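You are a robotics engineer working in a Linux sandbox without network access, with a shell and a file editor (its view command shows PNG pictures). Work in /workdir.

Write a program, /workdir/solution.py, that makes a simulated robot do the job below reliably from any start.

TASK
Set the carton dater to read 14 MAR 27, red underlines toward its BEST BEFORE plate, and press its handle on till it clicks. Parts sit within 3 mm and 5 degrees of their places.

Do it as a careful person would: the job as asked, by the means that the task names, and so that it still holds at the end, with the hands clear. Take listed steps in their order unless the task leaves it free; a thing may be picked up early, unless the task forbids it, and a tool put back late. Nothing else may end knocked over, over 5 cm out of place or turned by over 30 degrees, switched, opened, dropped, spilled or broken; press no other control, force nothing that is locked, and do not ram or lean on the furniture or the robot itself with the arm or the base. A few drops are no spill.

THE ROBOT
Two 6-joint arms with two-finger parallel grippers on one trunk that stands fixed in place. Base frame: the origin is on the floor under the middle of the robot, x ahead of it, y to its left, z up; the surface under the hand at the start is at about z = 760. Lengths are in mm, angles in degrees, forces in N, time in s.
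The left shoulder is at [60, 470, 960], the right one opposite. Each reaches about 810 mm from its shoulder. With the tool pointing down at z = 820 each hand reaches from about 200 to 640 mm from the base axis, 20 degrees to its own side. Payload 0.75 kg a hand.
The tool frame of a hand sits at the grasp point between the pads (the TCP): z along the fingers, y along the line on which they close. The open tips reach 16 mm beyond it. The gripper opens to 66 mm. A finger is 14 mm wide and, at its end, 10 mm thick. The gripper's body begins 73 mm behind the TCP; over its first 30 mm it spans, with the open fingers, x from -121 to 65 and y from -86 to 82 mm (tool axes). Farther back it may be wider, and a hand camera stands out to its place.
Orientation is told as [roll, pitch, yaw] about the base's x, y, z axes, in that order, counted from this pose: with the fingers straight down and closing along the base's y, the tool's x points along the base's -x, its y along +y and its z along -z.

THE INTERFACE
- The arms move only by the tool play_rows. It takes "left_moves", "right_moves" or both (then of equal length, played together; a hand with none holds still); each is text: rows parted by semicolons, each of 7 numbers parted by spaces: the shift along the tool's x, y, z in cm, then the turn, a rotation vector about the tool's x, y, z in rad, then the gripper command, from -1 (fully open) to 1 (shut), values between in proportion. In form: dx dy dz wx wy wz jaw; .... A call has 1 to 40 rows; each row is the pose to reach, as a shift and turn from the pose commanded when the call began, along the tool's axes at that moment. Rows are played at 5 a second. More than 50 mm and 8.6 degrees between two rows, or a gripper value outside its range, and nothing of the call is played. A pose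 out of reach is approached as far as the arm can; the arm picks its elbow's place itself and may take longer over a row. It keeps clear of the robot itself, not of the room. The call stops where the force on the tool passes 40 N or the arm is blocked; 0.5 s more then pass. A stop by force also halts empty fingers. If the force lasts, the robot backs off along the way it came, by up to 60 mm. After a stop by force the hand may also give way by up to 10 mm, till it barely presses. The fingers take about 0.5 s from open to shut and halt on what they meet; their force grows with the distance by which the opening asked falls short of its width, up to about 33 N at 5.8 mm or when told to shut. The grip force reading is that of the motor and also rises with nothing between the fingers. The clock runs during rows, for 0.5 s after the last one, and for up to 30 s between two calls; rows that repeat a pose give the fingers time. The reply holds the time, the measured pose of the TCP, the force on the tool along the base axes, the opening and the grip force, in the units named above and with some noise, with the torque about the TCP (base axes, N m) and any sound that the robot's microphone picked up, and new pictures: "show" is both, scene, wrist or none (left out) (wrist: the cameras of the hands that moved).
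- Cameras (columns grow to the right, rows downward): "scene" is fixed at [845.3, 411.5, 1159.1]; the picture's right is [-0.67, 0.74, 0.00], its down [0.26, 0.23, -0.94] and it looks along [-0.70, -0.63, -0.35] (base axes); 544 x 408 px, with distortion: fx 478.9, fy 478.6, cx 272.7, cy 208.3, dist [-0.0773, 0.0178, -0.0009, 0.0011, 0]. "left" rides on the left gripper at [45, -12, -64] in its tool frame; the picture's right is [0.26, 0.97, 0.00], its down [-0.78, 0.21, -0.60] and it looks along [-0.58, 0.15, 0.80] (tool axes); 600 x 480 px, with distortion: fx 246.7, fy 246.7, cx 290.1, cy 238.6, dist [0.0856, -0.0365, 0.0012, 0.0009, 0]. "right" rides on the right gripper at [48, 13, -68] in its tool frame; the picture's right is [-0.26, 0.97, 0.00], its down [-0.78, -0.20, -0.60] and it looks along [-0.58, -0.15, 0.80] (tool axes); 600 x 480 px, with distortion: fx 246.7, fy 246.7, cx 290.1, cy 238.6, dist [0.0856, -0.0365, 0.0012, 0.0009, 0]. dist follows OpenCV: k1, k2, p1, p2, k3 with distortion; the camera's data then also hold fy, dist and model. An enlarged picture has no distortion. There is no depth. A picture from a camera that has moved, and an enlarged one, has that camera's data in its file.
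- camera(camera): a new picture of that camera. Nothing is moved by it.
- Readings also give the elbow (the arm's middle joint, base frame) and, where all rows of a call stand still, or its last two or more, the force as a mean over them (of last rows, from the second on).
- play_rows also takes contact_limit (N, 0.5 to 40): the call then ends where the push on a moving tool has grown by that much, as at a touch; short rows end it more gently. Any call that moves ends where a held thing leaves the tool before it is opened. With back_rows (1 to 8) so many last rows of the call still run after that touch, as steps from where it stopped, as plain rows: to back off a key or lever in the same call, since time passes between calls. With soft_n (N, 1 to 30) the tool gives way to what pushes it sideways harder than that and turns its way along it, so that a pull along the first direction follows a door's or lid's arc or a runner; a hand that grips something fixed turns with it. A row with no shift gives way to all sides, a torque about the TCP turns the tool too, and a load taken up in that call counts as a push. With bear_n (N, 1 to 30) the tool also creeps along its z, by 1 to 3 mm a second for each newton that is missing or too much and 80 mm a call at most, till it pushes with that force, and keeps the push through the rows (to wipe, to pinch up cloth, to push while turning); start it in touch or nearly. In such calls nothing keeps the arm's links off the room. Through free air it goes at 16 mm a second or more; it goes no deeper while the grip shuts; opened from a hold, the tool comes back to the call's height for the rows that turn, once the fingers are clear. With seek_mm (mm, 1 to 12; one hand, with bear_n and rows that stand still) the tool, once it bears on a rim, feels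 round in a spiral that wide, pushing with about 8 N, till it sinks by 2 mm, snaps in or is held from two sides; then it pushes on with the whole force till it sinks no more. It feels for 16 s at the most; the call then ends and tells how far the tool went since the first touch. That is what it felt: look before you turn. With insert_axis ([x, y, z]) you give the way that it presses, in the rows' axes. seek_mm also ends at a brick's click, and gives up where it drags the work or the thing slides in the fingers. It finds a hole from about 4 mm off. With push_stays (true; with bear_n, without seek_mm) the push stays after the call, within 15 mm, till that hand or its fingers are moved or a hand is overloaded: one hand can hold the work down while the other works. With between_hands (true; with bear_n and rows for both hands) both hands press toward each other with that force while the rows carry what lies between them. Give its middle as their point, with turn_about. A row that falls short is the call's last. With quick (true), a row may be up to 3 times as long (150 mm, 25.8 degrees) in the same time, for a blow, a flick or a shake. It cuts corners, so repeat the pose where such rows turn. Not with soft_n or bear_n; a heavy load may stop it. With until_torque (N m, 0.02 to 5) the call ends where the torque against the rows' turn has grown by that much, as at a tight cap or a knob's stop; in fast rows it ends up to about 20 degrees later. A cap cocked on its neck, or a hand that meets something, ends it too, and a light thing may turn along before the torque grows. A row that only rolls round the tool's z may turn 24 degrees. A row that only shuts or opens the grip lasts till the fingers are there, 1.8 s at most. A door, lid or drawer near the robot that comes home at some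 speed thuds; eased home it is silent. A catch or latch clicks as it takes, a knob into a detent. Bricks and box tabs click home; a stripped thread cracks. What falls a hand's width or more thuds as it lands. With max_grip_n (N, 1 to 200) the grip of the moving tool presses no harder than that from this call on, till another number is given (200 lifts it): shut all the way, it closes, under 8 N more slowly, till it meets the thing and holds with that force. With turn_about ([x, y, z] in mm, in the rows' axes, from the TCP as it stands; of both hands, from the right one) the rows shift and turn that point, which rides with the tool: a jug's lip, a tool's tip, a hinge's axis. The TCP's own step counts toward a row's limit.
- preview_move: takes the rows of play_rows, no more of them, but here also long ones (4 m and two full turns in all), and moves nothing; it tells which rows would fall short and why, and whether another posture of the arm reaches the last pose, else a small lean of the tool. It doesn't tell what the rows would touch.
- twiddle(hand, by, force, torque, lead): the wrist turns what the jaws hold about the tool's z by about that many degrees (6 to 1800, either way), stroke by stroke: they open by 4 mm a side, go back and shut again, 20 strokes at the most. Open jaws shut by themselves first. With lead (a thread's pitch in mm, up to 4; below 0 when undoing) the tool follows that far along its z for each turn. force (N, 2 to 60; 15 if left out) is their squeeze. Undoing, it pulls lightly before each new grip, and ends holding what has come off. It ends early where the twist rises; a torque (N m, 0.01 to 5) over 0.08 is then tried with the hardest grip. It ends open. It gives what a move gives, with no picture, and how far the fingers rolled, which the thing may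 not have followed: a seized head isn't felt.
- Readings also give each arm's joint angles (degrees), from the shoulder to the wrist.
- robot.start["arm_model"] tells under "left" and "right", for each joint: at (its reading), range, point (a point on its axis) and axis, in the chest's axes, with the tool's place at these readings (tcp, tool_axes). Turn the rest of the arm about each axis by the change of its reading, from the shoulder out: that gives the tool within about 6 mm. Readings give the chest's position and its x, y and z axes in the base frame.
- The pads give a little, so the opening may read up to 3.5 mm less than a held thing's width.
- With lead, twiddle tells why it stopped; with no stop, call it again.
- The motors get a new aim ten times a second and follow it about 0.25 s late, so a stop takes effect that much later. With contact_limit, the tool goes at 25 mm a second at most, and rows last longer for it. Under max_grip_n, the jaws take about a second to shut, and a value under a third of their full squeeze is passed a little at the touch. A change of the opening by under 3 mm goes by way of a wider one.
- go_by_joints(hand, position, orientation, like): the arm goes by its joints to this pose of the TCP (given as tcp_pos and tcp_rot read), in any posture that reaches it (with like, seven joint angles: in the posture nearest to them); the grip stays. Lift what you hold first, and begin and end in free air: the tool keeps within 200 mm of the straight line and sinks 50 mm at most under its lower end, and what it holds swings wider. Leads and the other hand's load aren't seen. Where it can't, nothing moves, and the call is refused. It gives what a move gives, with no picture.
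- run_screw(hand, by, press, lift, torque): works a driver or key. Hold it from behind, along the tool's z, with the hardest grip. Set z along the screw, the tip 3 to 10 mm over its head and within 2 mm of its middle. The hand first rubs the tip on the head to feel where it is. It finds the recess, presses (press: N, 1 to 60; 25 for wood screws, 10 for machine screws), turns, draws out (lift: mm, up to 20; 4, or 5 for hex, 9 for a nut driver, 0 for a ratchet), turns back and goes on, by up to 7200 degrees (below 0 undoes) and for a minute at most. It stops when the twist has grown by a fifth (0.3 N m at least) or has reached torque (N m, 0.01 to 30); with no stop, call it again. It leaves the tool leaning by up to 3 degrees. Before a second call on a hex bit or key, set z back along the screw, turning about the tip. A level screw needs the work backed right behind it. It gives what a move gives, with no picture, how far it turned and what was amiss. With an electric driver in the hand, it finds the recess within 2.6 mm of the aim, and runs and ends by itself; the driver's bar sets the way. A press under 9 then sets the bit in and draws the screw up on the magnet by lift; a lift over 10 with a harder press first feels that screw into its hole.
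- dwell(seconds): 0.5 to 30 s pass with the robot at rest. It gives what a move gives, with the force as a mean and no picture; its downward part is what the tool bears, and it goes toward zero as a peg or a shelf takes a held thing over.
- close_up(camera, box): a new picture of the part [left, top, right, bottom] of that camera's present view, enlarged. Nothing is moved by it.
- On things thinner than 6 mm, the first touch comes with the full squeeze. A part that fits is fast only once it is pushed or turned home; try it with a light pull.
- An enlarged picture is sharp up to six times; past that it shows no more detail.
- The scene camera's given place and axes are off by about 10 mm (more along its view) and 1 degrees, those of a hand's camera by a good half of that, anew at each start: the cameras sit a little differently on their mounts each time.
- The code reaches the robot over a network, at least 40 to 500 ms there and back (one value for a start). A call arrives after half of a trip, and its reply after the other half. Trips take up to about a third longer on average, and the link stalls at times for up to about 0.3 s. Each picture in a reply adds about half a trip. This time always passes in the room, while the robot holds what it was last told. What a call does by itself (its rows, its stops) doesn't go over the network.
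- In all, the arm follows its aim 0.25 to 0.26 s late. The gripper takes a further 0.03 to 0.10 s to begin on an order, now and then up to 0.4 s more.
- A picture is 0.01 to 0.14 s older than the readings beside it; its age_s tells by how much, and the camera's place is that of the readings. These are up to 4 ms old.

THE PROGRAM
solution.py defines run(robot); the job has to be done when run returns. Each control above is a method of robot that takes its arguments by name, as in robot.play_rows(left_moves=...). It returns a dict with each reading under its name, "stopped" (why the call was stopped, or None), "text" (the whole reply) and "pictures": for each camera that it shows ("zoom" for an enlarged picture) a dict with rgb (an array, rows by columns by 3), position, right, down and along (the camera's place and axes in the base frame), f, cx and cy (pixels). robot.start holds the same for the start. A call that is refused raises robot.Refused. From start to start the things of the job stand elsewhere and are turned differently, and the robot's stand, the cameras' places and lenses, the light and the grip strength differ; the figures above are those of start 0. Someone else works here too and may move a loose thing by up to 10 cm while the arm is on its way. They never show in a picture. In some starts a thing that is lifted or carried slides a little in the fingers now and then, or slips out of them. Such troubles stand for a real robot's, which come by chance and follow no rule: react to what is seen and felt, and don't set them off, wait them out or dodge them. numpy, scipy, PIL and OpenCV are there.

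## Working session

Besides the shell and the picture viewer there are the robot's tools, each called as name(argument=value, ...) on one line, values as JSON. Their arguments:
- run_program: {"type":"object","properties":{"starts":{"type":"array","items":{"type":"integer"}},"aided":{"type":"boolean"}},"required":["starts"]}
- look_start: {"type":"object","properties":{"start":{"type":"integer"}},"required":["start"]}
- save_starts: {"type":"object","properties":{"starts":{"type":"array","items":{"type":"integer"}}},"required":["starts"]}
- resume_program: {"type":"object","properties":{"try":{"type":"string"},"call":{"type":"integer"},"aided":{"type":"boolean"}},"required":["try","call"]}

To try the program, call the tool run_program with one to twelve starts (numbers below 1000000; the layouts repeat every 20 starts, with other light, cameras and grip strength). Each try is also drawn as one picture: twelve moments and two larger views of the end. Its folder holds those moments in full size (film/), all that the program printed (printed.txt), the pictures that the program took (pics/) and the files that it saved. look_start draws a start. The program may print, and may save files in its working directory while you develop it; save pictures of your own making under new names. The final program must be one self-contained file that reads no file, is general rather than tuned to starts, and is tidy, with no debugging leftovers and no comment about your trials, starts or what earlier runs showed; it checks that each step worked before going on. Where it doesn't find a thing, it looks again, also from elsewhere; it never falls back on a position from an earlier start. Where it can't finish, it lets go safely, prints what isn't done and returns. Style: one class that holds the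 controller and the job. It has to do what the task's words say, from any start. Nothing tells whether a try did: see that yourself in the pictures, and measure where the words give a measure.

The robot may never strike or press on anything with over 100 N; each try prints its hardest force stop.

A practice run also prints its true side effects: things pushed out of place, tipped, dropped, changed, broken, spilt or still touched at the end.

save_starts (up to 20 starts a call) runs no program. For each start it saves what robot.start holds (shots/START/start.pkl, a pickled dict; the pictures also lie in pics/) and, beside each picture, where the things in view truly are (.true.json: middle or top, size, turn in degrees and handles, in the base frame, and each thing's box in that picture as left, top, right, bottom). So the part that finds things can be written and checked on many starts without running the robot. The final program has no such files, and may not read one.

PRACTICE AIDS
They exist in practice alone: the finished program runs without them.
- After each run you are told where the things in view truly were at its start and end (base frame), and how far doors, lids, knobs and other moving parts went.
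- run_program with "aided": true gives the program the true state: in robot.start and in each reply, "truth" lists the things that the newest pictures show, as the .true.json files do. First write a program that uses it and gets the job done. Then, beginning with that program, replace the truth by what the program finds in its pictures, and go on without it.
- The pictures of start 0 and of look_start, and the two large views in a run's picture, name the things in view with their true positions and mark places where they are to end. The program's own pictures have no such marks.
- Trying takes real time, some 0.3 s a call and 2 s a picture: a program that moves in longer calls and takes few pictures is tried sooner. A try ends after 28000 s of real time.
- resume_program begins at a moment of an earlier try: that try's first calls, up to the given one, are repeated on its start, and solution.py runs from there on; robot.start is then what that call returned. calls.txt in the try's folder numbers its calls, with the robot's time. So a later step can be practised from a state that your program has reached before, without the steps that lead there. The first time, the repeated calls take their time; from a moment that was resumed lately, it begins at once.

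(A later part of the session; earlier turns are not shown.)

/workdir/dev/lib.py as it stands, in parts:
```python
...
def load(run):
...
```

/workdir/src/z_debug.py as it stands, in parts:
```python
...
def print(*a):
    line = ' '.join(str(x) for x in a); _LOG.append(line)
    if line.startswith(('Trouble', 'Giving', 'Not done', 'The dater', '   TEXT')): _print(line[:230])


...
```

```bash
cd /workdir/src; cat e_job.py; cat t_slip.py t_right.py
```

```text
    # ---------------------------------------------------------------------------- planning

    def cost(self, arm, name, where, grip):
        """How bad it is to take or leave a part here with this grip."""
        tips = where @ grip
        cost = slant(tips)
        if cost < 100:
            cost += max(self.strain(arm, tips), self.strain(arm, raised(tips, 50)))
        if cost < 100:
            cost += cramping(name, where, grip, self.known(name))
        return cost

    def fitting_cost(self, arm, name, grip):
        return min(self.cost(arm, name, place, grip) for place in self.places(name))

    def ways(self, name):
        """Every way of holding a part, with the cost of getting it from there into its place."""
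        ways = [SimpleNamespace(arm=arm, grip=grip, drawback=drawback, cost=self.fitting_cost(arm, name, grip))
                for arm in self.arms for grip, drawback in grips(name)]
        limit = min(way.cost + way.drawback for way in ways) + RELAY
        if limit > 100:
            raise RuntimeError(f"neither hand reaches the place of part {name}")
        for way in ways:
            way.direct = way.cost < limit
            way.cost = min(way.cost, limit) + way.drawback
        return ways, limit

    def righting_ways(self, name, where):
        """Every way of holding a part that is askew, with the cost of then setting it down."""
        ways, ends = [], attitudes(name)
        for grip, drawback in righting_grips(name, where):
            cost = min((left + slant(end @ grip) + cramping(name, end, grip, [])
                        for end, left in ends if slant(end @ grip) < 100), default=100)
            ways += [SimpleNamespace(arm=arm, grip=grip, cost=cost + drawback) for arm in self.arms]
        return ways

    def best_way(self, name, where, ways, least=100.0):
        """The cheapest way of taking a part that is here and its whole cost, if that is under least."""
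        best = None
        for way in sorted(ways, key=lambda way: way.cost):
            if way.cost < least:
                cost = way.cost + self.cost(way.arm, name, where, way.grip)
                best, least = (way, cost) if cost < least else (best, least)
        return best, least

    def crowding(self, points):
        """The cost of putting a part that has these points near others or near the table's edge."""
        room = min([gap(points, *other) for other in self.known()]
                   + [size(points[:, :2] - spot).min() - 20 for spot in self.taken_spots])
        return 100 * (room < 20 or points[:, 0].min() < self.brink - 5) + (max(0, 55 - room) / 12) ** 2

    def choose_spot(self, arm):
        """A pose on a free part of the table from which the held part can be taken on to the frame."""
        name, best, least = arm.holds, None, 100.0
        spots = [np.array([x, y, TABLE + 15]) for x in np.arange(self.brink + 15, 460, 20) for y in range(-240, 241, 20)]
        spots.sort(key=lambda spot: self.crowding(spot[None])
                   + sum(max(0, size(spot - SHOULDER[hand]) - 505) / 25 for hand in HANDS))
        spots = spots[:14] + (spots[14::6] if arm.righting else [])
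        ends = attitudes(name) + [(on_table(name, DOWN @ arm.hold), REGRASP + 15)]
        for attitude, left in ends if arm.righting else ends[:1]:
            if left >= least:
                continue
            lying = lean(attitude) > 45
            rest = attitude if lying else ends[0][0]
            ways = (self.righting_ways(name, rest) if lying
                    else [way for way in self.ways(name)[0] if way.direct or arm.righting])
            bound, most = min(way.cost for way in ways), 30 if lying else 100
            for place in (flat(x, y, 0, yaw) for x, y, _ in spots for yaw in range(0, 360, 30)):
                cost = left + self.cost(arm, name, place @ attitude, inv(arm.hold))
                if cost + bound < least:
                    cost += self.crowding(apply(place @ attitude, corners(SHAPES[name].boxes)))
                if cost + bound < least:
                    cost += self.best_way(name, place @ rest, ways, min(most, least - cost))[1]
                    best, least = (place @ attitude, cost) if cost < least - 0.01 else (best, least)
        if best is None:
            arm.righting = True
            raise RuntimeError(f"there is no free place for part {name}")
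        return best

    def order(self):
        """The blocks in an order that leaves the camera a free view of each pocket."""
        way = min(self.ways("MAR")[0], key=lambda way: way.cost)
        return DATE if way.grip[0, 0] > 0 else DATE[::-1]

    # ---------------------------------------------------------------------------- handling

    def grips_part(self, arm):
        return abs(self.reply[arm.hand + "_grip_width"] + 1 - breadth(arm.holds, inv(arm.hold))) < 3

    def fetch(self, name):
        """Takes a part in the best way, avoiding those that have failed."""
        where = self.things[name]
        ways = self.righting_ways(name, where) if askew(where) else self.ways(name)[0]
        for way in ways:
            way.cost += 6 * sum(abs(way.grip[:3, 1] @ axis) > 0.9 for axis in self.attempts[name])
        way = self.best_way(name, where, ways)[0]
        self.attempts[name].append(way.grip[:3, 1] if way else np.zeros(3))
        if way is None:
            self.forget(name, where)
            self.search(name)
            raise RuntimeError(f"part {name} cannot be taken where it is")
        self.take(way.arm, name, way.grip)

    def take(self, arm, name, grip):
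        arm.righting = askew(self.things[name])
        self.set_jaws(arm, opening(name, grip))
        for height, margin in ((45, 14), (17 + 9 * arm.righting, 8)):
            self.travel(arm, raised(self.things[name] @ grip, height))
            self.observe(arm, self.look_at(arm, corners(SHAPES[name].boxes), self.things[name], margin), name, NEARBY)
        goal = self.things[name] @ grip
        if self.lower(arm, goal, 17 if arm.righting and name == "handle" else 8) > 4:
            raise RuntimeError(f"the fingers did not get down beside part {name}")
        self.line_up(arm, goal)
        x, _, z, _, pivot, _ = twist(inv(self.tips(arm)) @ self.things.pop(name) @ grip)
        arm.holds, arm.hold = name, pose((x, 0, z), (0, pivot, 0)) @ inv(grip)  # closing centres the part
        arm.nearness, arm.catches = 0.0, 0
        self.set_jaws(arm, 0.0)
        if not self.grips_part(arm):
            raise RuntimeError(f"the fingers did not close on part {name}")
        self.attempts[name].clear()
        self.move(arm, raised(self.tips(arm), 30), step=8.0, free=False)
        self.check_hold(arm)

    def seat(self, arm, where, entry):
        """Lowers the held part to a pose, most exactly at the height of entry; tells how high it stays."""
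        foot = apply(arm.hold, (0, 0, -SHAPES[arm.holds].height))
        return self.lower(arm, where @ inv(arm.hold), entry, foot, 3.5)

    def release(self, arm):
        """Opens the fingers, takes the hand off, and notes where the part should now stand."""
        name, where, grip = arm.holds, self.tips(arm) @ arm.hold, inv(arm.hold)
        arm.holds, self.things[name] = None, levelled(where)
        if arm.righting:
            arm.righting = False
            self.forget(name, where)
        self.set_jaws(arm, opening(name, grip))
        self.move(arm, pose(way_off(name, where, grip)) @ self.tips(arm))

    def put_down(self, arm):
        name, where = arm.holds, self.choose_spot(arm)
        self.travel(arm, raised(where, 65) @ inv(arm.hold))
        self.check_hold(arm)
        if self.cost(arm, name, where, inv(arm.hold)) >= 100:
            raise RuntimeError(f"part {name} has slid too far for this place")
        area = offsets((84 if name == "handle" else 33, 3), (33, 3))[:, :3, 3]
        ground = apply(flat(*where[:2, 3], TABLE, heading(where)), area)
        if not self.is_free(arm, self.view_of(arm, self.photograph(arm, ground)), ground):
            self.taken_spots.append(where[:2, 3])
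            raise RuntimeError("the place on the table is taken")
        self.move(arm, raised(where, 10) @ inv(arm.hold), step=20.0)
        if self.seat(arm, raised(where, -1.5), 1.5) > 6 and not arm.righting:
            self.taken_spots.append(where[:2, 3])
            raise RuntimeError(f"part {name} did not come down on the table")
        self.release(arm)

    def aside(self, arm, name, tips):
        """The shift of the hand by which its camera sees the frame's plate past the handle."""
        across = self.things["frame"][:3, 1]
        offset = (self.eye(arm, tips) - tips)[:3, 3] @ across
        return pose(across * (name == "handle") * max(0, 14 + 1.5 * offset))

    def look_at_place(self, arm, name):
        """An enlarged view of a part's place and of the frame around it."""
        reach = 66 if name == "handle" else 42
        around = [(x, y, z) for x in (-reach, reach) for y in (-30, 18) for z in (0, HEAD)]
        return self.look_at(arm, around, self.things["frame"] @ pose((SEATS[name][0][0, 3], 0, 0)), 0)

    def insert(self, arm):
        name = arm.holds
        entry = PEG if name == "handle" else SHANK
        index = np.argmin([self.cost(arm, name, place, inv(arm.hold))
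                           + size(self.aside(arm, name, place @ inv(arm.hold))[:3, 3]) / 10 for place in self.places(name)])

        def above(height):
            return raised(self.places(name)[index], entry + height) @ inv(arm.hold)

        shift = self.aside(arm, name, above(0))
        self.travel(arm, shift @ above(26))
        self.check_hold(arm)
        self.observe(arm, self.look_at_place(arm, name), "frame", NEARBY)
        self.travel(arm, shift @ above(7))
        self.observe(arm, self.look_at_place(arm, name), "frame", CLOSE_BY)
        if size(shift[:3, 3]) > 2:
            self.move(arm, above(7))
        self.check_hold(arm)
        trial = pose(RING[3 * arm.catches % 8] * 1.2 * (arm.catches > 1))
        short = self.seat(arm, trial @ self.places(name)[index], entry - 0.5)
        if short > entry - 4:
            arm.catches += 1
            arm.nearness = min(2.0, arm.nearness + max(0, short - entry - 0.4))
            raise RuntimeError(f"part {name} caught on the rim")
        if name == "handle":
            self.press(arm, above(-entry))
        self.release(arm)
        if size(shift[:3, 3]) > 2:
            self.move(arm, shift @ self.tips(arm))
        self.inspect(arm, name)

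    def press(self, arm, goal):
        """Pushes down ever harder till the handle clicks."""
        for depth in (8, 14, 20, 26, 32):
            if not self.clicked:
                self.move(arm, raised(goal, -depth), step=5.0, free=False)
        self.move(arm, self.tips(arm), free=False)
        if not self.clicked:
            raise RuntimeError("the handle did not click")

    def inspect(self, arm, name):
        """Checks that a part sits in its place, and if so counts it as fitted."""
        view = self.look_at(arm, corners(SHAPES[name].boxes), self.things[name], 8)
        fit = self.track(arm, view, name, self.things[name], NEARBY, (8, 8, 8, 2, 2, 8))
        if fit.score < 0.65:
            self.lose(name)
        self.things[name] = fit.pose
        self.observe(arm, self.look_at_place(arm, name), "frame", NEARBY)
        error = min((twist(inv(place) @ fit.pose) for place in self.places(name)), key=size)
        print("   error", error)
        if size(error[:3]) > 2.2 or size(error[3:]) > 4:
            raise RuntimeError(f"part {name} does not sit in its place")
        del self.things[name]
        self.fitted.append(name)

    def recover(self):
        """After a mishap: lets go of what is not properly held, and lifts the hands clear."""
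        for arm in self.arms:
            if arm.holds and not self.grips_part(arm):
                self.forget(arm.holds, self.tips(arm))
                width, arm.holds = opening(arm.holds, inv(arm.hold)), None
                self.set_jaws(arm, width)
            elif arm.holds and self.clicked:
                self.release(arm)
            arm.righting &= arm.holds is not None
            rise = (CARRY_HEIGHT if arm.holds else CLEAR_HEIGHT) - self.lowest(arm, self.tips(arm))
            if rise > 5:
                self.move(arm, raised(self.tips(arm), rise), free=False)
            if arm.stopped:
                self.anchor(arm, self.solve(arm, raised(self.tips(arm), 15)))

    def advance(self, name):
        """Takes the next step toward getting a part into its place."""
        holder = next((arm for arm in self.arms if arm.holds == name), None)
        if "frame" not in self.things:
            self.search("frame")
        elif holder:
            fits = self.fitting_cost(holder, name, inv(holder.hold)) < self.ways(name)[1] + 3
            (self.insert if fits and not holder.righting else self.put_down)(holder)
        elif name not in self.things:
            self.search(name)
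        else:
            self.fetch(name)

    def set_type(self, order):
        """Goes on with the block in hand or the next one; one that is hard to take waits for the others."""
        held = [arm.holds for arm in self.arms if arm.holds]
        waiting = sorted((name for name in order if name not in self.fitted), key=lambda name: len(self.attempts[name]) // 2)
        self.advance((held + waiting)[0])

    def persist(self, step, done):
        """Repeats a step till it is done, and gives up after too many tries or mishaps."""
        tries = mishaps = 0
        while not done():
            tries += 1
            if tries > 40 or mishaps > 9:
                raise RuntimeError("too much has gone wrong")
            try:
                step()
            except RuntimeError as mishap:
                print(f"Trouble: {mishap}")
                mishaps += 1
                with contextlib.suppress(RuntimeError):
                    self.recover()

    def withdraw(self):
        """Puts down whatever is still held, and takes both hands away."""
        for arm in self.arms:
            for _ in range(4):
                with contextlib.suppress(RuntimeError):
                    self.recover()
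                    if arm.holds:
                        self.put_down(arm)
                    self.park(arm)
                    break

    def run(self):
        try:
            self.persist(self.calibrate, lambda: self.brink is not None)
            for name in ("handle", "MAR"):
                self.persist(lambda: self.search(name), lambda: name in self.things)
            order = self.order()
            for count in range(len(DATE)):
                self.persist(lambda: self.set_type(order), lambda: len(self.fitted) > count)
            self.persist(lambda: self.advance("handle"), lambda: self.clicked)
        except RuntimeError as failure:
            print(f"Giving up: {failure}")
        self.withdraw()
        missing = [name for name in DATE + ("handle",) if name not in self.fitted]
        if missing:
            print(f"Not done: not seen to sit in the frame: {', '.join(missing)}.")
        else:
            print("The dater reads 14 MAR 27 and its handle has clicked on.")


def run(robot):
    Dater(robot).run()


def _inject():
    cross = Dater.cross
    done = {}

    def cr(self, arm, goal):
        start = self.tips(arm); name = arm.holds
        if name and not arm.righting and SLIPS.get(name) and size(goal[:2, 3] - start[:2, 3]) > 60:
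            rng = np.random.default_rng(int(abs(start[0, 3]) * 100))
            tilt = SLIPS[name].pop(0)
            share = rng.uniform(.1, .9)
            path = self.line(arm, start, goal, 16.0)
            height = self.safe_height(arm, start, goal) if not tilt else TABLE + 10
            tips = [self.tips_at(arm, j) for j in path]
            k = int(np.argmin([abs(size(t[:2, 3] - start[:2, 3]) - share * size(goal[:2, 3] - start[:2, 3])) for t in tips]))
            t = tips[k]
            if tilt:
                def room(t): return min(gap(apply(t @ arm.hold, corners(SHAPES[name].boxes)) * (1, 1, 0) + (0, 0, TABLE + 10), *o) for o in self.known())
                t = max((pose((x, y, 0)) @ t for t in tips[::3] for x in (-40, 0, 40) for y in (-60, 0, 60) if 330 < t[0, 3] + x < 440 and abs(t[1, 3] + y) < 280 and self.strain(arm, pose((x, y, 0)) @ t) < 5), key=lambda t: min(room(t), 75) + rng.random())
            if tilt:
                t = min((t @ pose(turn=(s * tilt, 0, 0) if name == 'handle' else (0, s * tilt, 0)) for s in (-1, 1)), key=lambda t: self.strain(arm, t) + abs(lean(t @ DOWN) - tilt))
            t = raised(t, height - self.lowest(arm, t))
            way = unit((goal - start)[:3, 3] * (1, 1, 0)) * (not tilt)
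            cross(self, arm, pose(-way * 30) @ t)
            cmds = [self.aim(arm, self.solve(arm, pose(way * (-30 + 12 * (i + 1))) @ t)) for i in range(4)]
            origin = inv(forward(arm.hand, arm.command))
            steps = [twist(origin @ forward(arm.hand, c)) for c in cmds + cmds[-1:] * 2]
            text = "; ".join(" ".join(f"{v:.5f}" for v in (*s[:3] / 10, *np.radians(s[3:]), 1 if i < 1 else -1)) for i, s in enumerate(steps))
            self.reply = self.robot.play_rows(**{arm.hand + "_moves": text}, show="none")
            arm.command, arm.width = cmds[-1], 66.0
            raise RuntimeError(f'injected slip of {name} at {t[:3, 3]}')
        cross(self, arm, goal)
    Dater.cross = cr
    search = Dater.search

    def se(self, name):
        try:
            search(self, name)
        except RuntimeError as e:
            if 'not found' not in str(e): raise
            print('Trouble: skipping', name); self.fitted.append(name); self.clicked = name == 'handle'
    Dater.search = se


SLIPS = {'1': [42], '4': [0], 'MAR': [0], '2': [0], '7': [42], 'handle': [42]}
_inject()


def _run(robot):
    d = Dater(robot); d.calibrate(); d.search('handle'); d.search('MAR')
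    SLIPS.clear()
    for name, tilt in TESTS:
        try:
            d.persist(lambda: d.advance(name), lambda: name in d.fitted or any(a.holds == name for a in d.arms))
            arm = next(a for a in d.arms if a.holds == name)
            SLIPS[name] = [tilt]
            tips = d.tips(arm)
            goal = pose(np.r_[np.clip(d.things['frame'][:2, 3] - tips[:2, 3], -170, 170), 10]) @ tips
            try:
                d.travel(arm, goal)
            except RuntimeError as e:
                print('Trouble:', e); d.recover()
            d.persist(lambda: d.advance(name), lambda: name in d.fitted or name in d.things and not askew(d.things[name]))
            print('Trouble: none, upright', name, d.reply['clock'])
        except (RuntimeError, StopIteration) as e:
            print('Giving up', name, e); d.withdraw()
    d.withdraw()


TESTS = [('handle', 42), ('handle', 0), ('2', 0), ('MAR', 0), ('4', 0)]
```

```bash
cd /workdir/src; cat z_debug.py; cat ../dev/st.sh ../dev/sh.py; cat ../dev/mock.py
```

```text
import pickle, time
np.set_printoptions(precision=2, suppress=True, linewidth=200)
DBG = SimpleNamespace(views=[], fits=[], pics=0, moves=[], truth=None)


def _wrap():
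    C = Dater
    follow, view_of, photograph = C.follow, C.view_of, C.photograph

    def f(self, arm, path, free=True):
        q0 = self.joints(arm); tr = arm.trail.copy()
        follow(self, arm, path, free)
        q = self.joints(arm)
        e = self.tips_at(arm, q)[:3, 3] - self.tips_at(arm, path[-1])[:3, 3]
        DBG.moves.append((self.reply['clock'], arm.hand, q0, np.array(path), q, tr, free, self.reply[arm.hand + '_wrist_force']))
        if VERBOSE:
            print('   mv %.1f' % self.reply['clock'], arm.hand[0], len(path), 'd', self.tips_at(arm, path[-1])[:3, 3] - self.tips_at(arm, q0)[:3, 3], 'err', e, 'dq', q - path[-1], '' if free else ('F', self.reply[arm.hand + '_wrist_force']))
    C.follow = f

    nudge = C.nudge

    def nd(self, arm, turn, free=True):
        q0 = self.joints(arm)
        nudge(self, arm, turn, free)
        q = self.joints(arm); P = lambda j: (self.tips_at(arm, j) @ pose((0, 0, 20)))[:3, 3]
        if VERBOSE:
            print('   nd %.1f' % self.reply['clock'], arm.hand[0], 'd', P(q0 + turn) - P(q0), 'err', P(q) - P(q0 + turn), 'spin %.2f' % (q - q0 - turn)[5], '' if free else ('F', self.reply[arm.hand + '_wrist_force']))
    C.nudge = nd

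    def ph(self, arm, points=None):
        p = photograph(self, arm, points); DBG.pics += 1; p['n'] = DBG.pics
        return p
    C.photograph = ph

    def vo(self, arm, p):
        v = view_of(self, arm, p); v.n = p['n']
        DBG.views.append(dict(n=p['n'], hand=arm.hand, focal=v.focal, centre=v.centre, pose=v.pose, tips=v.tips, joints=v.joints, balance=arm.balance, width=self.reply[arm.hand + '_grip_width'], things=dict(self.things), holds=arm.holds, hold=arm.hold, clock=self.reply['clock'], camera=arm.camera, mount=arm.mount))
        return v
    C.view_of = vo
    track = C.track
    play = C.play

    def pl(self, arm, commands, **k):
        try:
            play(self, arm, commands, **k)
        finally:
            odd = [l for l in self.reply['text'].split('\n') if not l.startswith(('left_', 'right_', 'chest', 'clock', 'left joints allow', 'right joints allow'))]
            if odd: print('   TEXT', self.reply['clock'], odd, repr(self.reply.get('heard')), repr(self.reply['stopped']))
    C.play = pl

    def tk(self, arm, view, name, guess, *a, **k):
        fit = track(self, arm, view, name, guess, *a, **k)
        DBG.fits.append((view.n, name, fit))
        print('  pic', view.n, 'track', name, 'score %.2f n %d' % (fit.score, fit.count), 'moved', twist(inv(guess) @ fit.pose), 'at', fit.pose[:3, 3], '%.1f' % heading(fit.pose), 'lean %.1f' % lean(fit.pose))
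        return fit
    C.track = tk
    for n in [n for n in ('calibrate', 'search', 'take', 'put_down', 'insert', 'seat', 'press', 'recover', 'inspect', 'choose_spot', 'release', 'lower', 'seek_fallen') if hasattr(C, n)]:
        def mk(n, g):
            def w(self, *a, **k):
                print('%.1f' % self.reply['clock'], '>>', n, [x.hand if hasattr(x, 'hand') else x if isinstance(x, str) else twist(x) if getattr(x, 'shape', 0) == (4, 4) else '.' for x in a])
                r = g(self, *a, **k)
                if n == 'calibrate':
                    for arm in self.arms: print(arm.hand, 'offsets', arm.offsets, 'mount', arm.mount, 'cam', arm.camera[:3, 3], 'bal', arm.balance)
                    for sg in self.sightings: print('  ', sg.arm.hand, sg.mark.name, sg.mark.pose[:2, 3], self.disagreement(sg))
                    print({k: (v[:3, 3], round(heading(v), 1)) for k, v in self.things.items()})
                if isinstance(r, (bool, np.bool_, float)): print('   ->', r)
                return r
            setattr(C, n, w)
        mk(n, getattr(C, n))


_ff = find_fallen


def find_fallen(view, name, others, hints=()):
    fit = _ff(view, name, others, hints)
    if fit is not None: DBG.fits.append((view.n, name, fit))
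    print('  pic', view.n, 'fallen', name, None if fit is None else 'score %.2f n %d lean %.0f at %s' % (fit.score, fit.count, lean(fit.pose), fit.pose[:3, 3]))
    return fit


VERBOSE = True
_print = print
_LOG = []


def print(*a):
    line = ' '.join(str(x) for x in a); _LOG.append(line)
    if line.startswith(('Trouble', 'Giving', 'Not done', 'The dater', '   TEXT')): _print(line[:230])


_wrap()
_run = run


def run(robot):
    try:
        _run(robot)
    finally:
        open('log.txt', 'w').write('\n'.join(_LOG))
        pickle.dump(vars(DBG), open('dbg.pkl', 'wb'))
#!/bin/sh
# short story of tries
for r in "$@"; do for d in /workdir/runs/$r*; do echo "== $(basename $d)"; grep -E ">> (take|put_down|insert|search|press)|Trouble|error|TEXT|Not done|The dater" $d/log.txt | sed -E "s/, array.*//; s/^([0-9]+)\.[0-9] >> /\1 /; s/\['left'/L/; s/\['right'/R/; s/[][',]//g; s/  +/ /g; s/Trouble:/!!/" | cut -c1-90 | tr '\n' '|' | cut -c1-2500; echo; done; done
from lib import *
import sys
D=load(sys.argv[1]);ns=[int(a) for a in sys.argv[2:]]
L=[]
for n in ns:
    v=getview(D,n);v.image=(v.image.clip(0,255)/255)**.8*255
    im=draw(v,[f for m,_,f in D.fits if m==n],1,False);cv2.putText(im,str(n),(5,22),0,.8,(0,255,255),2);L.append(im)
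c=min(3,len(L)) if len(L)<=9 else 4
sheet(L,'a.png',c,600 if c<4 else 480,480 if c<4 else 384)
# control-flow smoke test of ../solution.py with ideal arms and truth instead of vision
import sys,pickle,json,glob,os
src=open('/workdir/solution.py').read();exec(src)
NM={'dater frame':'frame','dater handle':'handle','type case':'case','march block':'MAR','may block':'MAY','digit one block':'1','digit two block':'2','digit three block':'3','digit four block':'4','digit seven block':'7','digit nine block':'9'}
s=int(sys.argv[1]);W={}
for f in glob.glob(f'/workdir/shots/{s}/pics/*.true.json'):
    for t in json.load(open(f))['things']:
        if t['name'] in NM: n=NM[t['name']];W[n]=flat(*t['centre'][:2],778 if n=='frame' else t['foot_top_z'][1],t['yaw'])
class R:
    class Refused(Exception): pass
    def __init__(r):
        r.start=pickle.load(open(f'/workdir/shots/{s}/start.pkl','rb'));r.st=dict(r.start);r.cmd={h:read_pose(r.start,h) for h in HANDS};r.held={};r.n=0
    def set(r,h,tool):
        r.cmd[h]=tool;q=backward(h,tool);q=q+[0,size((tool[:3,3]-SHOULDER[h])[:2])/310,.35,0,0,0];t=forward(h,q)
        r.st[h+'_tcp_pos']=t[:3,3];r.st[h+'_tcp_rot']=Rotation.from_matrix((t@DOWN)[:3,:3]).as_euler('xyz',degrees=True);return t@TIPS
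    def rep(r): r.n+=1;return dict(r.st,text='clock',stopped=None)
    def go_by_joints(r,hand,position,orientation,like):
        r.set(hand,read_pose({hand+'_tcp_pos':position,hand+'_tcp_rot':orientation},hand));return r.rep()
    def play_rows(r,show,**k):
        (key,text),=k.items();h=key[:-6];o=r.cmd[h];last=np.eye(4);r.st['heard']=None
        for row in text.split(';'):
            v=np.array(row.split(),float);P=pose(v[:3]*10,np.degrees(v[3:6]));d=twist(inv(last)@P);last=P
            if size(d[:3])>50 or size(d[3:])>8.6 or abs(v[6])>1: raise r.Refused(str(d))
            t=r.set(h,o@P);w=33*(1-v[6]);r.st['clock']+=.2
            if h not in r.held and w<1:
                n=min((n for n in W if n not in('frame','case')),key=lambda n:gap(t[None,:3,3],SHAPES[n],W[n]))
                if gap(t[None,:3,3],SHAPES[n],W[n])<2: r.held[h]=(n,inv(t)@W[n])
            if h in r.held:
                n,H=r.held[h];W[n]=t@H
                if n=='handle' and size(W[n][:3,3]-(W['frame']@SEATS[n][0])[:3,3])<3: r.st['heard']='snap'
                if w>1:
                    del r.held[h];seat=min((W['frame']@x for x in SEATS[n]),key=lambda p:size(twist(inv(p)@W[n])))
                    if size(seat[:2,3]-W[n][:2,3])<3: W[n]=seat
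                    else:
                        a=min((a for a,c in attitudes(n) if c!=REGRASP or lean(a)<100 if lean(a)<1 or lean(a)>45),key=lambda a:size(a[2,:3]-W[n][2,:3])+.5*(lean(a)<1 and lean(W[n])>30)*2)
                        W[n]=flat(*W[n][:2,3],0,heading(W[n]))@a
                else: w=breadth(n,inv(H))-1
            r.st[h+'_grip_width']=w
        return r.rep()
    def close_up(r,camera,box): return dict(pictures=dict(zoom=dict(hand=camera)))
C=Dater
def cal(self):
    for a in self.arms: self.anchor(a,self.solve(a,raised(self.resting(a),40)))
    self.things={k:W[k] for k in('frame','case')};self.brink=min(apply(W[n],corners(SHAPES[n].boxes))[:,0].min() for n in('frame','case','handle'));self.traces={n:W[n][:3,3] for n in SEATS}
C.calibrate=cal
C.view_of=lambda self,arm,p:SimpleNamespace(tips=self.tips(arm),pose=self.eye(arm,self.tips(arm)),n=0)
C.track=lambda self,arm,view,name,guess,*a:SimpleNamespace(pose=W[name],score=1.0*(size(W[name][:3,3]-guess[:3,3])<12))
C.is_free=lambda *a:True
def scan(self,arm,view):
    for n in W:
        if n not in self.fitted+[a.holds for a in self.arms]: self.things[n]=W[n]
C.scan=scan;C.seek_fallen=lambda *a:None
reads=lambda *a:True
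os.chdir('/tmp');r=R();run(r);sys.stdout.write('calls %d clock %d\n'%(r.n,r.st['clock']))
```

```bash
cd /workdir/dev; ./st.sh 021; ls ../runs/021_start19; grep -n -iE "teacup|cup" ../runs/021_start19/*.txt | head; cat ../shots/19/pics/000_scene.true.json | python -c "
import json,sys
for t in json.load(sys.stdin)['things']: print(t['name'],t['centre'],t.get('size'),t.get('foot_top_z'),t['yaw'])"
```

```text
== 021_start11
156 search handle|173 search MAR|183 take R handle|!! injected slip of handle at 433.89 -108.87 820.61|227 search handle|233 take R handle|278 put_down R|306 search handle|!! none upright handle 316.5|316 take R handle|!! injected slip of handle at 345.77 -177.37 867.41|368 search handle|372 take R handle|408 put_down R|!! the place on the table is taken|417 put_down R|!! the right arm did not get where it should|438 put_down R|!! part handle has slid too far for this place|445 put_down R|!! the right arm did not get where it should|463 put_down R|!! the place on the table is taken|468 put_down R|493 search handle|!! none upright handle 503.6|503 take L 2|!! injected slip of 2 at 372.42 81.39 833.42|544 search 2|!! none upright 2 548.8|548 take L MAR|!! injected slip of MAR at 346.02 70.27 866.13|586 search MAR|590 take L MAR| TEXT 620.4 "left hand out of reach approached as far as the arm can: row 1 (row 1: the ar| TEXT 624.2 "left hand out of reach approached as far as the arm can: row 1 (row 1: the ar|!! the fingers did not get down beside part MAR|627 take L MAR| TEXT 635.9 "left hand out of reach approached as far as the arm can: row 1 (row 1: the ar|!! the fingers did not get down beside part MAR|644 take L MAR| TEXT 656.8 "left hand out of reach approached as far as the arm can: row 1 (row 1: the ar| TEXT 665.3 "left hand out of reach approached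 as far as the arm can: row 1 (row 1: the ar| TEXT 666.2 "left hand out of reach approached as far as the arm can: row 1 (row 1: the ar|!! the fingers did not get down beside part MAR|669 take L MAR| TEXT 687.9 "left hand out of reach approached as far as the arm can: row 1 (row 1: the ar|!! the fingers did not get down beside part MAR|695 take L MAR| TEXT 707.2 "left hand out of reach approached as far as the arm can: row 1 (row 1: the ar|!! the fingers did not get down beside part MAR|715 take L MAR| TEXT 727.8 "left hand out of reach approached as far as the arm can: row 1 (row 1: the ar|!! the fingers did not get down beside part MAR|739 take L MAR|!! the fingers did not get down beside part MAR|779 take L MAR| TEXT 799.5 "left hand out of reach approached as far as the arm can: row 2 (row 2: the ar|!! the left arm did not get where it should|802 take L MAR|!! the left arm did not get where it should|824 take L MAR| TEXT 850.3 "left hand out of reach approached as far as the arm can: row 1 (row 1: the ar|!! the fingers did not get down beside part MAR|869 take L 4|!! injected slip of 4 at 346.75 -56.63 83

== 021_start19
138 search handle|154 search MAR|163 take R handle|!! injected slip of handle at 337.27 -231.5 828.99|205 search handle|210 take R handle|253 put_down R|286 search handle|!! none upright handle 296.6|296 take R handle| TEXT 323.6 stopped in row 9 (right hand): the held thing left the tool; the commanded pos|!! the right arm was stopped in row 9 (right hand): the held thing left the tool; the comm|325 search handle|330 take R handle|!! injected slip of handle at 389.05 -112.63 866.95|362 search handle|!! none upright handle 366.9|366 take L 2|!! injected slip of 2 at 381.77 131.99 831.73|413 search 2|421 take L 2|457 put_down L|490 search 2|!! none upright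 2 499.1|499 take L MAR|!! injected slip of MAR at 382.08 157.89 834.57|537 search MAR|545 take L MAR|!! the fingers did not get down beside part MAR|584 take L MAR|615 put_down L|647 search MAR|!! none upright MAR 661.5|661 take L 4|!! injected slip of 4 at 375.53 60.99 832.68|707 search 4|716 take L 4|754 put_down L|!! the place on the table is taken|779 put_down L|821 search 4|826 take L 4|858 put_down L|884 search 4|!! none upright 4 893.9|

calls.txt
dbg.pkl
film
film.png
log.txt
pics
printed.txt
solution.py
dater frame [382.0, 8.0, 774.0] [160.0, 60.0, 28.0] [760.0, 788.0] 137.0
digit seven block [339.0, 319.0, 781.0] [20.0, 26.0, 31.0] [766.0, 797.0] -103.0
digit one block [320.0, 237.0, 781.0] [20.0, 26.0, 31.0] [766.0, 797.0] -103.0
march block [399.0, 305.0, 781.0] [20.0, 26.0, 31.0] [766.0, 797.0] -103.0
digit two block [389.0, 264.0, 781.0] [20.0, 26.0, 31.0] [766.0, 797.0] -103.0
digit four block [370.0, 182.0, 781.0] [20.0, 26.0, 31.0] [766.0, 797.0] -103.0
dater handle [295.0, -178.0, 794.0] [156.0, 36.0, 68.0] [760.0, 827.0] 65.0
digit nine block [380.0, 223.0, 781.0] [20.0, 26.0, 31.0] [766.0, 797.0] -103.0
may block [329.0, 278.0, 781.0] [20.0, 26.0, 31.0] [766.0, 797.0] -103.0
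type case [354.0, 251.0, 767.0] [176.0, 116.0, 14.0] [760.0, 774.0] -103.0
digit three block [310.0, 196.0, 781.0] [20.0, 26.0, 31.0] [766.0, 797.0] -103.0
teacup [570.0, 250.0, 791.0] [112.0, 86.0, 62.0] [760.0, 822.0] 60.0
teacup [580.0, 130.0, 791.0] [112.0, 86.0, 62.0] [760.0, 822.0] -70.0
thank-you card [560.0, 390.0, 761.0] [127.0, 76.0, 2.0] [760.0, 762.0] -95.0Traceback (most recent call last):
  File "<string>", line 3, in <module>
    for t in json.load(sys.stdin)['things']: print(t['name'],t['centre'],t.get('size'),t.get('foot_top_z'),t['yaw'])
                                                                                                           ~^^^^^^^
KeyError: 'yaw'
```

View /workdir/runs/021_start19/film.png

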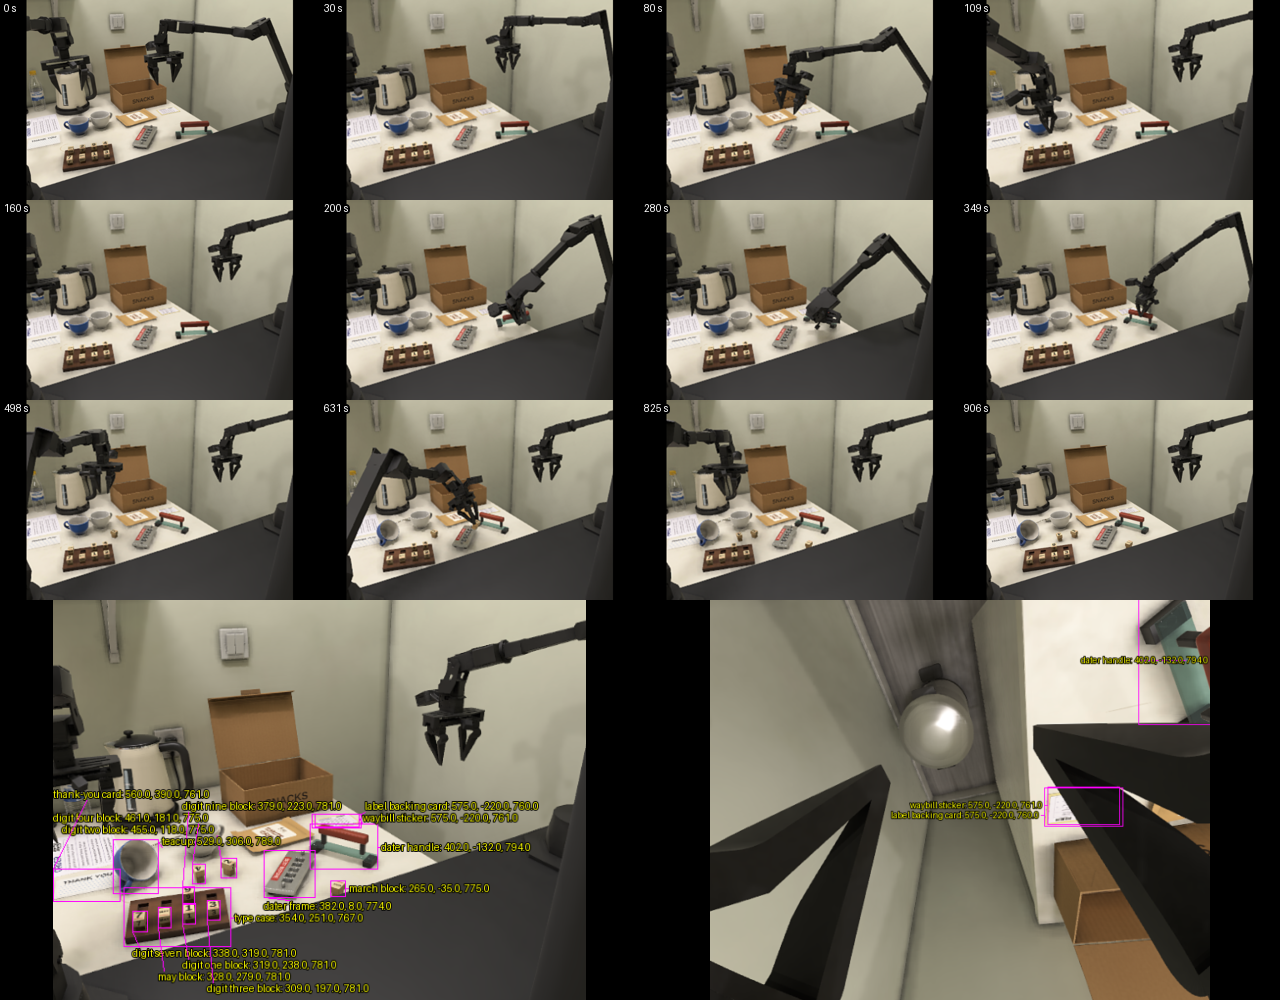

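```bash
cd /workdir/dev; cat lib.py | head -40; awk '/^499\.[0-9] >> take/,/^647\.[0-9] >> search/' ../runs/021_start19/log.txt | grep -v "   nd " | cut -c1-210 | head -70; ls ../runs/021_start19/film
```

```text
import os,pickle,json,glob,time
exec(''.join(open('/workdir/src/'+f).read() for f in('a_geo.py','b_shapes.py','c_vision.py')))
from sheet import sheet
np.set_printoptions(precision=2,suppress=True,linewidth=200)
def mkview(p,rd=None,h=None,shift=(0,0,0)):
    im=p['rgb'];K=np.array([[p['f'],0,p['cx']],[0,p.get('fy',p['f']),p['cy']],[0,0,1.]]);edge_=None
    if 'dist' in p:
        m=cv2.initUndistortRectifyMap(K,np.array(p['dist']),None,K,im.shape[1::-1],cv2.CV_32FC1)
        edge_=cv2.erode(cv2.remap(np.ones(im.shape[:2],np.uint8),*m,0),np.ones((7,7)))==0;im=cv2.remap(im,*m,cv2.INTER_CUBIC)
    U,_,V=np.linalg.svd(np.c_[p['right'],p['down'],p['along']]);T=pose(p['position']);T[:3,:3]=U@V
    v=SimpleNamespace(image=im.astype(np.float32),focal=p['f'],centre=np.array([p['cx'],p['cy']]),pose=T,mask=np.zeros(im.shape[:2],np.float32))
    if rd is not None: v.mask=finger_mask(v,read_pose(rd,h)@pose(shift)@TIPS,rd[h+'_grip_width'])
    if edge_ is not None: v.mask[edge_]=1
    return v
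def draw(v,fits,k=1,mask=True):
    im=v.image.clip(0,255).astype(np.uint8)[...,::-1].copy()
    if mask: im[...,0][v.mask>0]=120
    im=cv2.resize(im,None,fx=k,fy=k,interpolation=cv2.INTER_CUBIC)
    for f in fits:
        if f is None: continue
        if hasattr(f,'edges'):
            for u,g in zip(project(v,apply(f.pose,f.edges[:,:3])),f.good):
                if abs(u).max()<5000: cv2.circle(im,tuple(np.round(((u+.5)*k-.5)*16).astype(int)),12,(0,255,0) if g else (255,0,255),-1,cv2.LINE_AA,4)
        else:
            u=project(v,apply(f.pose,np.c_[rectangle(-10,10,-13,13),np.zeros(4)]))*k
            cv2.polylines(im,[u.astype(np.int32)],True,(0,255,0));cv2.putText(im,'%s %.2f'%(f.name,f.score),tuple(u[0].astype(int)),0,.45,(255,255,0),1)
    return im
def load(run):
    d=glob.glob(f'/workdir/runs/{run}*')[0];D=SimpleNamespace(**pickle.load(open(d+'/dbg.pkl','rb')));D.dir=d
    files=sorted(glob.glob(d+'/pics/*zoom.json'));meta=[json.load(open(f)) for f in files];D.V={};k=0;last=None
    for w in D.views:
        if w['n'] not in D.V:
            while not(abs(meta[k]['f']-w['focal'])<.06 and abs(meta[k]['cx']-w['centre'][0])<.06 and abs(meta[k]['cy']-w['centre'][1])<.06):k+=1
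            w['file']=files[k][:-4]+'png';k+=1
        else: w['file']=D.V[w['n']]['file']
        D.V[w['n']]=w
    return D
def getview(D,n):
    w=D.V[n];v=SimpleNamespace(**w);v.image=(cv2.imread(w['file'])[...,::-1]*w['balance']).astype(np.float32);v.mask=finger_mask(v,v.tips,v.width);return v
def show(D,ns,out='a.png',cols=3,k=1,fits=True,mask=False):
499.1 >> take ['left', 'MAR', array([   0.,    0.,  -10., -180.,    0.,    0.])]
   mv 514.6 l 27 d [ -45.66  157.37 -138.06] err [-0.53  0.53 -1.48] dq [ 0.02  0.17  0.09  0.03 -0.08 -0.26] 
  pic 53 track MAR score 1.00 n 293 moved [-0.53 -0.41  0.95  0.02  0.05 -0.06] at [397.22 304.52 796.74] -103.3 lean 0.0
   mv 517.0 l 2 d [  0.26   0.08 -25.57] err [0.3  0.14 0.09] dq [-0.02  0.04 -0.1   0.13  0.11 -0.19] 
  pic 54 track MAR score 1.00 n 293 moved [-0.02  0.39  0.37  0.02  0.04  0.24] at [397.6  304.45 797.11] -103.1 lean 0.0
517.0 >> lower ['left', array([ 397.6 ,  304.45,  787.11, -111.96,  140.95,    0.  ]), '.']
   -> 1.184427506487964
   mv 529.9 l 6 d [-0.  0. 30.] err [0.49 0.14 0.11] dq [-0.09  0.04 -0.1   0.32  0.05 -0.21] ('F', [0.4, -0.4, 0.5])
  pic 55 track MAR score 0.99 n 264 moved [ 0.59 -0.46  0.02  0.33 -0.15  0.02] at [398.79 304.21 827.56] -103.2 lean 0.1
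   mv 534.7 l 14 d [ -13.24 -116.39   15.67] err [-0.58  0.26 -1.54] dq [-0.14  0.2   0.    0.27  0.04 -0.46] 
Trouble: injected slip of MAR at [382.08 157.89 834.57]
536.5 >> recover []
537.9 >> search ['MAR']
   mv 544.5 l 27 d [-13.41  27.16 128.38] err [-0.32 -0.02  0.35] dq [-0.04 -0.07  0.04  0.01  0.    0.23] 
  pic 56 track 9 score 0.94 n 255 moved [0.01 0.1  0.08 0.13 0.07 0.28] at [377.65 222.09 796.08] -102.9 lean 0.2
  pic 56 track 4 score 0.99 n 268 moved [-0.12  0.46 -2.63  0.1  -0.    0.21] at [368.48 181.   793.37] -102.9 lean 0.1
  pic 56 track 2 score 0.99 n 296 moved [ 2.34  1.27 -5.32  0.05  0.08  1.87] at [453.18 116.38 790.68] -61.1 lean 0.1
545.9 >> seek_fallen ['left', '.', 'MAR']
  pic 57 fallen MAR None
  pic 58 fallen MAR score 0.87 n 196 lean 84 at [496.77 224.96 772.17]
545.9 >> take ['left', 'MAR', array([  -2.6 ,    0.  ,   -8.5 , -155.88,    0.  ,   90.  ])]
   mv 561.1 l 12 d [ 125.1    64.77 -156.85] err [ 0.61 -2.14  4.94] dq [-0.12 -0.33 -0.45 -0.1   0.37 -0.19] 
  pic 59 track MAR score 0.99 n 131 moved [-0.96 -0.3  -1.12  0.24 -0.24 -1.02] at [496.59 226.   771.09] 114.0 lean 83.8
   mv 563.2 l 2 d [ -0.88   3.15 -24.98] err [-0.81 -0.56 -1.03] dq [-0.02 -0.04  0.25 -0.21 -0.22  0.03] 
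  pic 60 track MAR score 0.90 n 168 moved [ 0.43 -0.28 -0.13 -0.09  0.07  2.54] at [496.76 226.28 771.5 ] 136.6 lean 83.7
563.2 >> lower ['left', array([ 493.03,  233.55,  767.99,  -81.62, -137.12,  -19.78]), '.']
   -> 4.656822365168864
Trouble: the fingers did not get down beside part MAR
580.7 >> recover []
   mv 584.3 l 10 d [-0.   0.  75.2] err [-0.16  1.16 -2.85] dq [ 0.09  0.35 -0.02  0.03  0.03  0.2 ] ('F', [-3.7, 2.6, -0.8])
584.3 >> take ['left', 'MAR', array([  -2.6 ,    0.  ,   -8.5 , -155.88,    0.  ,   90.  ])]
   mv 587.6 l 3 d [ -0.64   0.43 -32.01] err [ 0.51  0.51 -1.86] dq [ 0.02  0.5  -0.51  0.15  0.3   0.13] 
  pic 61 track MAR score 0.95 n 231 moved [-0.91 -0.05  0.6  -0.2  -0.39 -1.51] at [497.15 225.7  770.67] 123.8 lean 84.1
   mv 589.7 l 2 d [ -0.19  -1.08 -17.76] err [ 1.24 -1.27  2.09] dq [ 0.05 -0.28 -0.05 -0.23 -0.22  0.29] 
  pic 62 track MAR score 0.96 n 193 moved [-0.4   0.17 -0.9   0.82 -0.15 -2.33] at [496.58 226.39 770.34] 101.1 lean 84.3
589.7 >> lower ['left', array([ 492.52,  233.58,  767.61,  -81.3 , -134.96,  -15.31]), '.']
   -> 3.1348480133748353
   mv 615.2 l 6 d [ 0.  0. 30.] err [ 0.09  1.26 -3.67] dq [ 0.11  0.59 -0.32  0.05  0.13  0.04] ('F', [-0.1, -0.9, -1.3])
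  pic 63 track MAR score 0.93 n 125 moved [ 0.72 -0.29  0.5  -0.37  0.33  0.39] at [496.8  227.9  798.04] 123.4 lean 84.4
615.2 >> put_down ['left']
615.2 >> choose_spot ['left']
   mv 633.8 l 41 d [-233.44 -273.05   51.52] err [1.18 0.92 0.2 ] dq [ 0.02 -0.26  0.15  0.49 -0.18 -0.13] 
  pic 64 track MAR score 0.91 n 116 moved [ 1.14  0.01  0.22  0.02  1.66 -0.4 ] at [260.94 -37.82 856.79] 29.9 lean 8.9
   mv 636.9 l 5 d [ -1.92  -1.36 -55.59] err [ 0.62  1.16 -2.1 ] dq [ 0.03  0.06  0.12  0.34 -0.17  0.06] 
636.9 >> seat ['left', array([258.91, -40.  , 790.21,   2.62,  -9.77,  29.92]), '.']
636.9 >> lower ['left', array([259.55, -39.26, 782.59, 148.86,  40.23, -66.96]), '.', '.', '.']
   -> 0.9691475057287562
   -> 0.9691475057287562
643.9 >> release ['left']
   mv 647.3 l 5 d [ 0.  0. 32.] err [ 0.25  1.35 -4.92] dq [ 0.    0.34  0.15  0.32 -0.3  -0.06] 
647.3 >> search ['MAR']
00_0s.png
01_30s.png
02_80s.png
03_109s.png
04_160s.png
05_200s.png
06_280s.png
07_349s.png
08_498s.png
09_631s.png
10_825s.png
11_906s.png
```

```bash
cd /workdir/dev; grep -E "TEXT" ../runs/021_start11/log.txt | cut -c1-700 | head -3; awk '/^586\.[0-9] >> search/,/^644\.[0-9] >> take/' ../runs/021_start11/log.txt | grep -v TEXT | cut -c1-190 | head -50; grep -E ">> take" ../runs/021_start11/log.txt | cut -c1-150
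```

```text
   TEXT 620.4 ["left hand out of reach, approached as far as the arm can: row 1 (row 1: the arm would meet the robot's body; short by 16.0 mm and 2.0 degrees)"] None None
   TEXT 624.2 ["left hand out of reach, approached as far as the arm can: row 1 (row 1: the arm would meet the robot's body; short by 4.0 mm and 0.0 degrees)"] None None
   TEXT 635.9 ["left hand out of reach, approached as far as the arm can: row 1 (row 1: the arm would meet the robot's body; short by 25.0 mm and 3.0 degrees)"] None None
586.2 >> search ['MAR']
   mv 588.7 l 6 d [ -7.83  28.3  100.65] err [0.56 1.44 0.03] dq [ 0.09 -0.13  0.21  0.14 -0.    0.01] 
  pic 57 track 9 score 0.97 n 264 moved [-0.32 -0.24  0.97  0.04 -0.02  0.18] at [419.3  112.75 796.97] -50.8 lean 0.0
  pic 57 track 4 score 1.00 n 274 moved [-0.79 -0.45  1.52  0.07  0.05  0.56] at [445.76  80.41 797.52] -50.6 lean 0.1
  pic 57 track 7 score 0.88 n 214 moved [-0.14  0.23 -0.95  0.13  0.01 -0.23] at [318.2  138.33 795.05] -50.9 lean 0.1
  pic 57 track 3 score 0.93 n 250 moved [-0.5  -0.02  0.8   0.04  0.03  0.8 ] at [398.29  40.89 796.8 ] -50.4 lean 0.1
  pic 57 track 1 score 0.92 n 235 moved [ 0.27  0.12 -0.64  0.09 -0.03 -0.19] at [372.39  71.65 795.36] -49.9 lean 0.1
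  pic 57 track MAY score 0.93 n 261 moved [ 0.38  0.32 -2.41  0.08 -0.09  0.23] at [345.4  105.11 793.59] -53.3 lean 0.1
  pic 57 track 2 score 0.98 n 289 moved [-2.38  0.36  7.42  0.01 -0.06 -0.8 ] at [386.28 108.54 803.42] -3.5 lean 0.1
590.2 >> seek_fallen ['left', '.', 'MAR']
  pic 58 fallen MAR score 0.86 n 370 lean 83 at [305.54  31.42 772.26]
590.2 >> take ['left', 'MAR', array([  2.6,   0. ,  -8.5,   0. , 120. ,   0. ])]
   mv 611.8 l 32 d [ -21.54  -52.62 -159.63] err [-1.19  0.71 -0.14] dq [-0.09 -0.1   0.18 -0.06  0.07 -0.07] 
  pic 59 track MAR score 0.91 n 186 moved [ 1.09  0.29 -1.38 -0.01 -1.99 -0.69] at [306.72  30.9  771.02] 163.6 lean 81.4
   mv 614.1 l 2 d [  2.3   -1.15 -19.86] err [-0.88 -0.93  1.79] dq [-0.14 -0.26  0.11  0.06 -0.1  -0.42] 
  pic 60 track MAR score 0.88 n 178 moved [ 0.28  0.02  0.06  0.   -0.1  -1.68] at [306.67  30.93 771.27] 152.9 lean 81.3
614.1 >> lower ['left', array([ 314.64,   29.48,  768.01, -175.67,   18.72,  -33.49]), '.']
   nd 616.6 l d [ 3.31 -5.85  0.86] err [ 0.16  0.68 -0.01] spin 0.25 
   nd 618.1 l d [ 0.04 -0.61  0.08] err [ 0.54 -0.51  0.35] spin 0.01 
   nd 619.6 l d [-0.04  0.75 -0.1 ] err [-0.69 -0.2   0.22] spin 0.06 
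   nd 620.4 l d [ -3.79   9.22 -26.12] err [ 2.1  -4.81 13.82] spin 0.09 ('F', [-1.1, 3.6, 0.1])
   nd 621.9 l d [-0.73  2.7  -4.57] err [ 1.23 -1.09  3.96] spin -0.16 ('F', [0.9, -2.3, -0.2])
   nd 623.3 l d [-1.76  1.7  -6.14] err [ 0.04 -2.03  5.75] spin 0.25 ('F', [-0.5, -0.1, -1.0])
   nd 624.2 l d [-0.34  2.34 -7.69] err [ 1.72 -2.91  7.92] spin -0.02 ('F', [-1.0, -0.6, -0.4])
   -> 15.860891780136512
Trouble: the fingers did not get down beside part MAR
624.2 >> recover []
   mv 627.1 l 8 d [ 0.   -0.   63.91] err [ 0.87 -0.64  0.57] dq [ 0.12 -0.02 -0.08 -0.12 -0.17  0.27] ('F', [-0.2, -1.5, 0.8])
627.1 >> take ['left', 'MAR', array([  2.6,   0. ,  -8.5,   0. , 120. ,   0. ])]
   mv 630.3 l 3 d [ -1.93   2.31 -35.34] err [0.87 0.43 1.01] dq [ 0.16 -0.15  0.04 -0.16 -0.02 -0.09] 
  pic 61 track MAR score 1.00 n 132 moved [ 2.16  0.59 -0.36 -0.27  2.06  1.84] at [306.7   30.46 769.63] 163.5 lean 83.4
   mv 632.8 l 2 d [ -0.61  -0.97 -20.59] err [-0.53 -1.13  0.21] dq [-0.04 -0.03  0.01 -0.11 -0.23  0.35] 
  pic 62 track MAR score 1.00 n 130 moved [ 0.84  0.07  0.17  0.09 -0.59  0.78] at [306.63  30.48 770.15] 170.1 lean 82.8
632.8 >> lower ['left', array([314.71,  28.93, 767.36, 173.33, -16.93,  34.97]), '.']
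   nd 635.0 l d [ 2.8  -5.35  0.7 ] err [ 0.16 -0.1   0.57] spin 0.14 
   nd 635.9 l d [ -3.51   8.81 -24.72] err [ 3.5  -8.39 22.02] spin -0.33 ('F', [-0.8, 1.2, 1.1])
   nd 637.4 l d [-2.71  6.34 -4.54] err [ 0.99 -1.7   3.72] spin 0.24 ('F', [1.2, -3.5, -2.1])
   nd 638.9 l d [-0.61  1.55 -4.48] err [ 1.3  -1.42  5.15] spin -0.35 ('F', [1.3, -1.1, -1.6])
   nd 640.3 l d [-1.75  2.12 -6.07] err [-0.24 -1.67  6.27] spin -0.15 ('F', [0.2, -2.8, -1.8])
   nd 641.8 l d [-0.02  2.17 -7.64] err [ 0.28 -1.53  7.16] spin 0.16 ('F', [1.0, -3.0, -0.8])
   -> 24.4190634078667
Trouble: the fingers did not get down beside part MAR
641.8 >> recover []
   mv 644.7 l 8 d [ 0.    0.   56.28] err [ 1.78 -2.68 15.85] dq [ 0.05 -1.77 -0.03  0.08  0.06 -0.09] ('F', [0.3, -1.4, 0.4])
644.7 >> take ['left', 'MAR', array([  2.6,   0. ,  -8.5,   0. , 120. ,   0. ])]
183.1 >> take ['right', 'handle', array([-10.,   0., -14.,   0., 180.,   0.])]
233.6 >> take ['right', 'handle', array([-49.  ,   3.71, -37.  , -85.15,  85.15,  57.43])]
316.5 >> take ['right', 'handle', array([-10.,   0., -14.,   0., 180.,   0.])]
372.6 >> take ['right', 'handle', array([ 49.  ,   3.71, -37.  , -85.15,  85.15,  57.43])]
503.6 >> take ['left', '2', array([  0.,   0., -10.,   0., 180.,   0.])]
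548.8 >> take ['left', 'MAR', array([  0.,   0., -10.,   0., 180.,   0.])]
590.2 >> take ['left', 'MAR', array([  2.6,   0. ,  -8.5,   0. , 120. ,   0. ])]
627.1 >> take ['left', 'MAR', array([  2.6,   0. ,  -8.5,   0. , 120. ,   0. ])]
644.7 >> take ['left', 'MAR', array([  2.6,   0. ,  -8.5,   0. , 120. ,   0. ])]
669.0 >> take ['left', 'MAR', array([  2.6,   0. ,  -8.5,   0. , 120. ,   0. ])]
695.3 >> take ['left', 'MAR', array([  2.6,   0. ,  -8.5,   0. , 120. ,   0. ])]
715.7 >> take ['left', 'MAR', array([  2.6,   0. ,  -8.5,   0. , 120. ,   0. ])]
739.1 >> take ['left', 'MAR', array([  3.  ,  -0.  , -15.5 ,  69.28,  69.28,  69.28])]
779.5 >> take ['left', 'MAR', array([  2.3 ,   0.  ,  -8.93,   0.  , 130.  ,   0.  ])]
802.9 >> take ['left', 'MAR', array([  3.  ,  -0.  , -15.5 ,  69.28,  69.28,  69.28])]
824.5 >> take ['left', 'MAR', array([  2.6,   0. ,  -8.5,   0. , 120. ,   0. ])]
869.4 >> take ['left', '4', array([  0.,   0., -10.,   0., 180.,   0.])]
912.4 >> take ['right', '4', array([   0.  ,    1.93,   -9.3 , -104.09, -104.09,  -37.89])]
```

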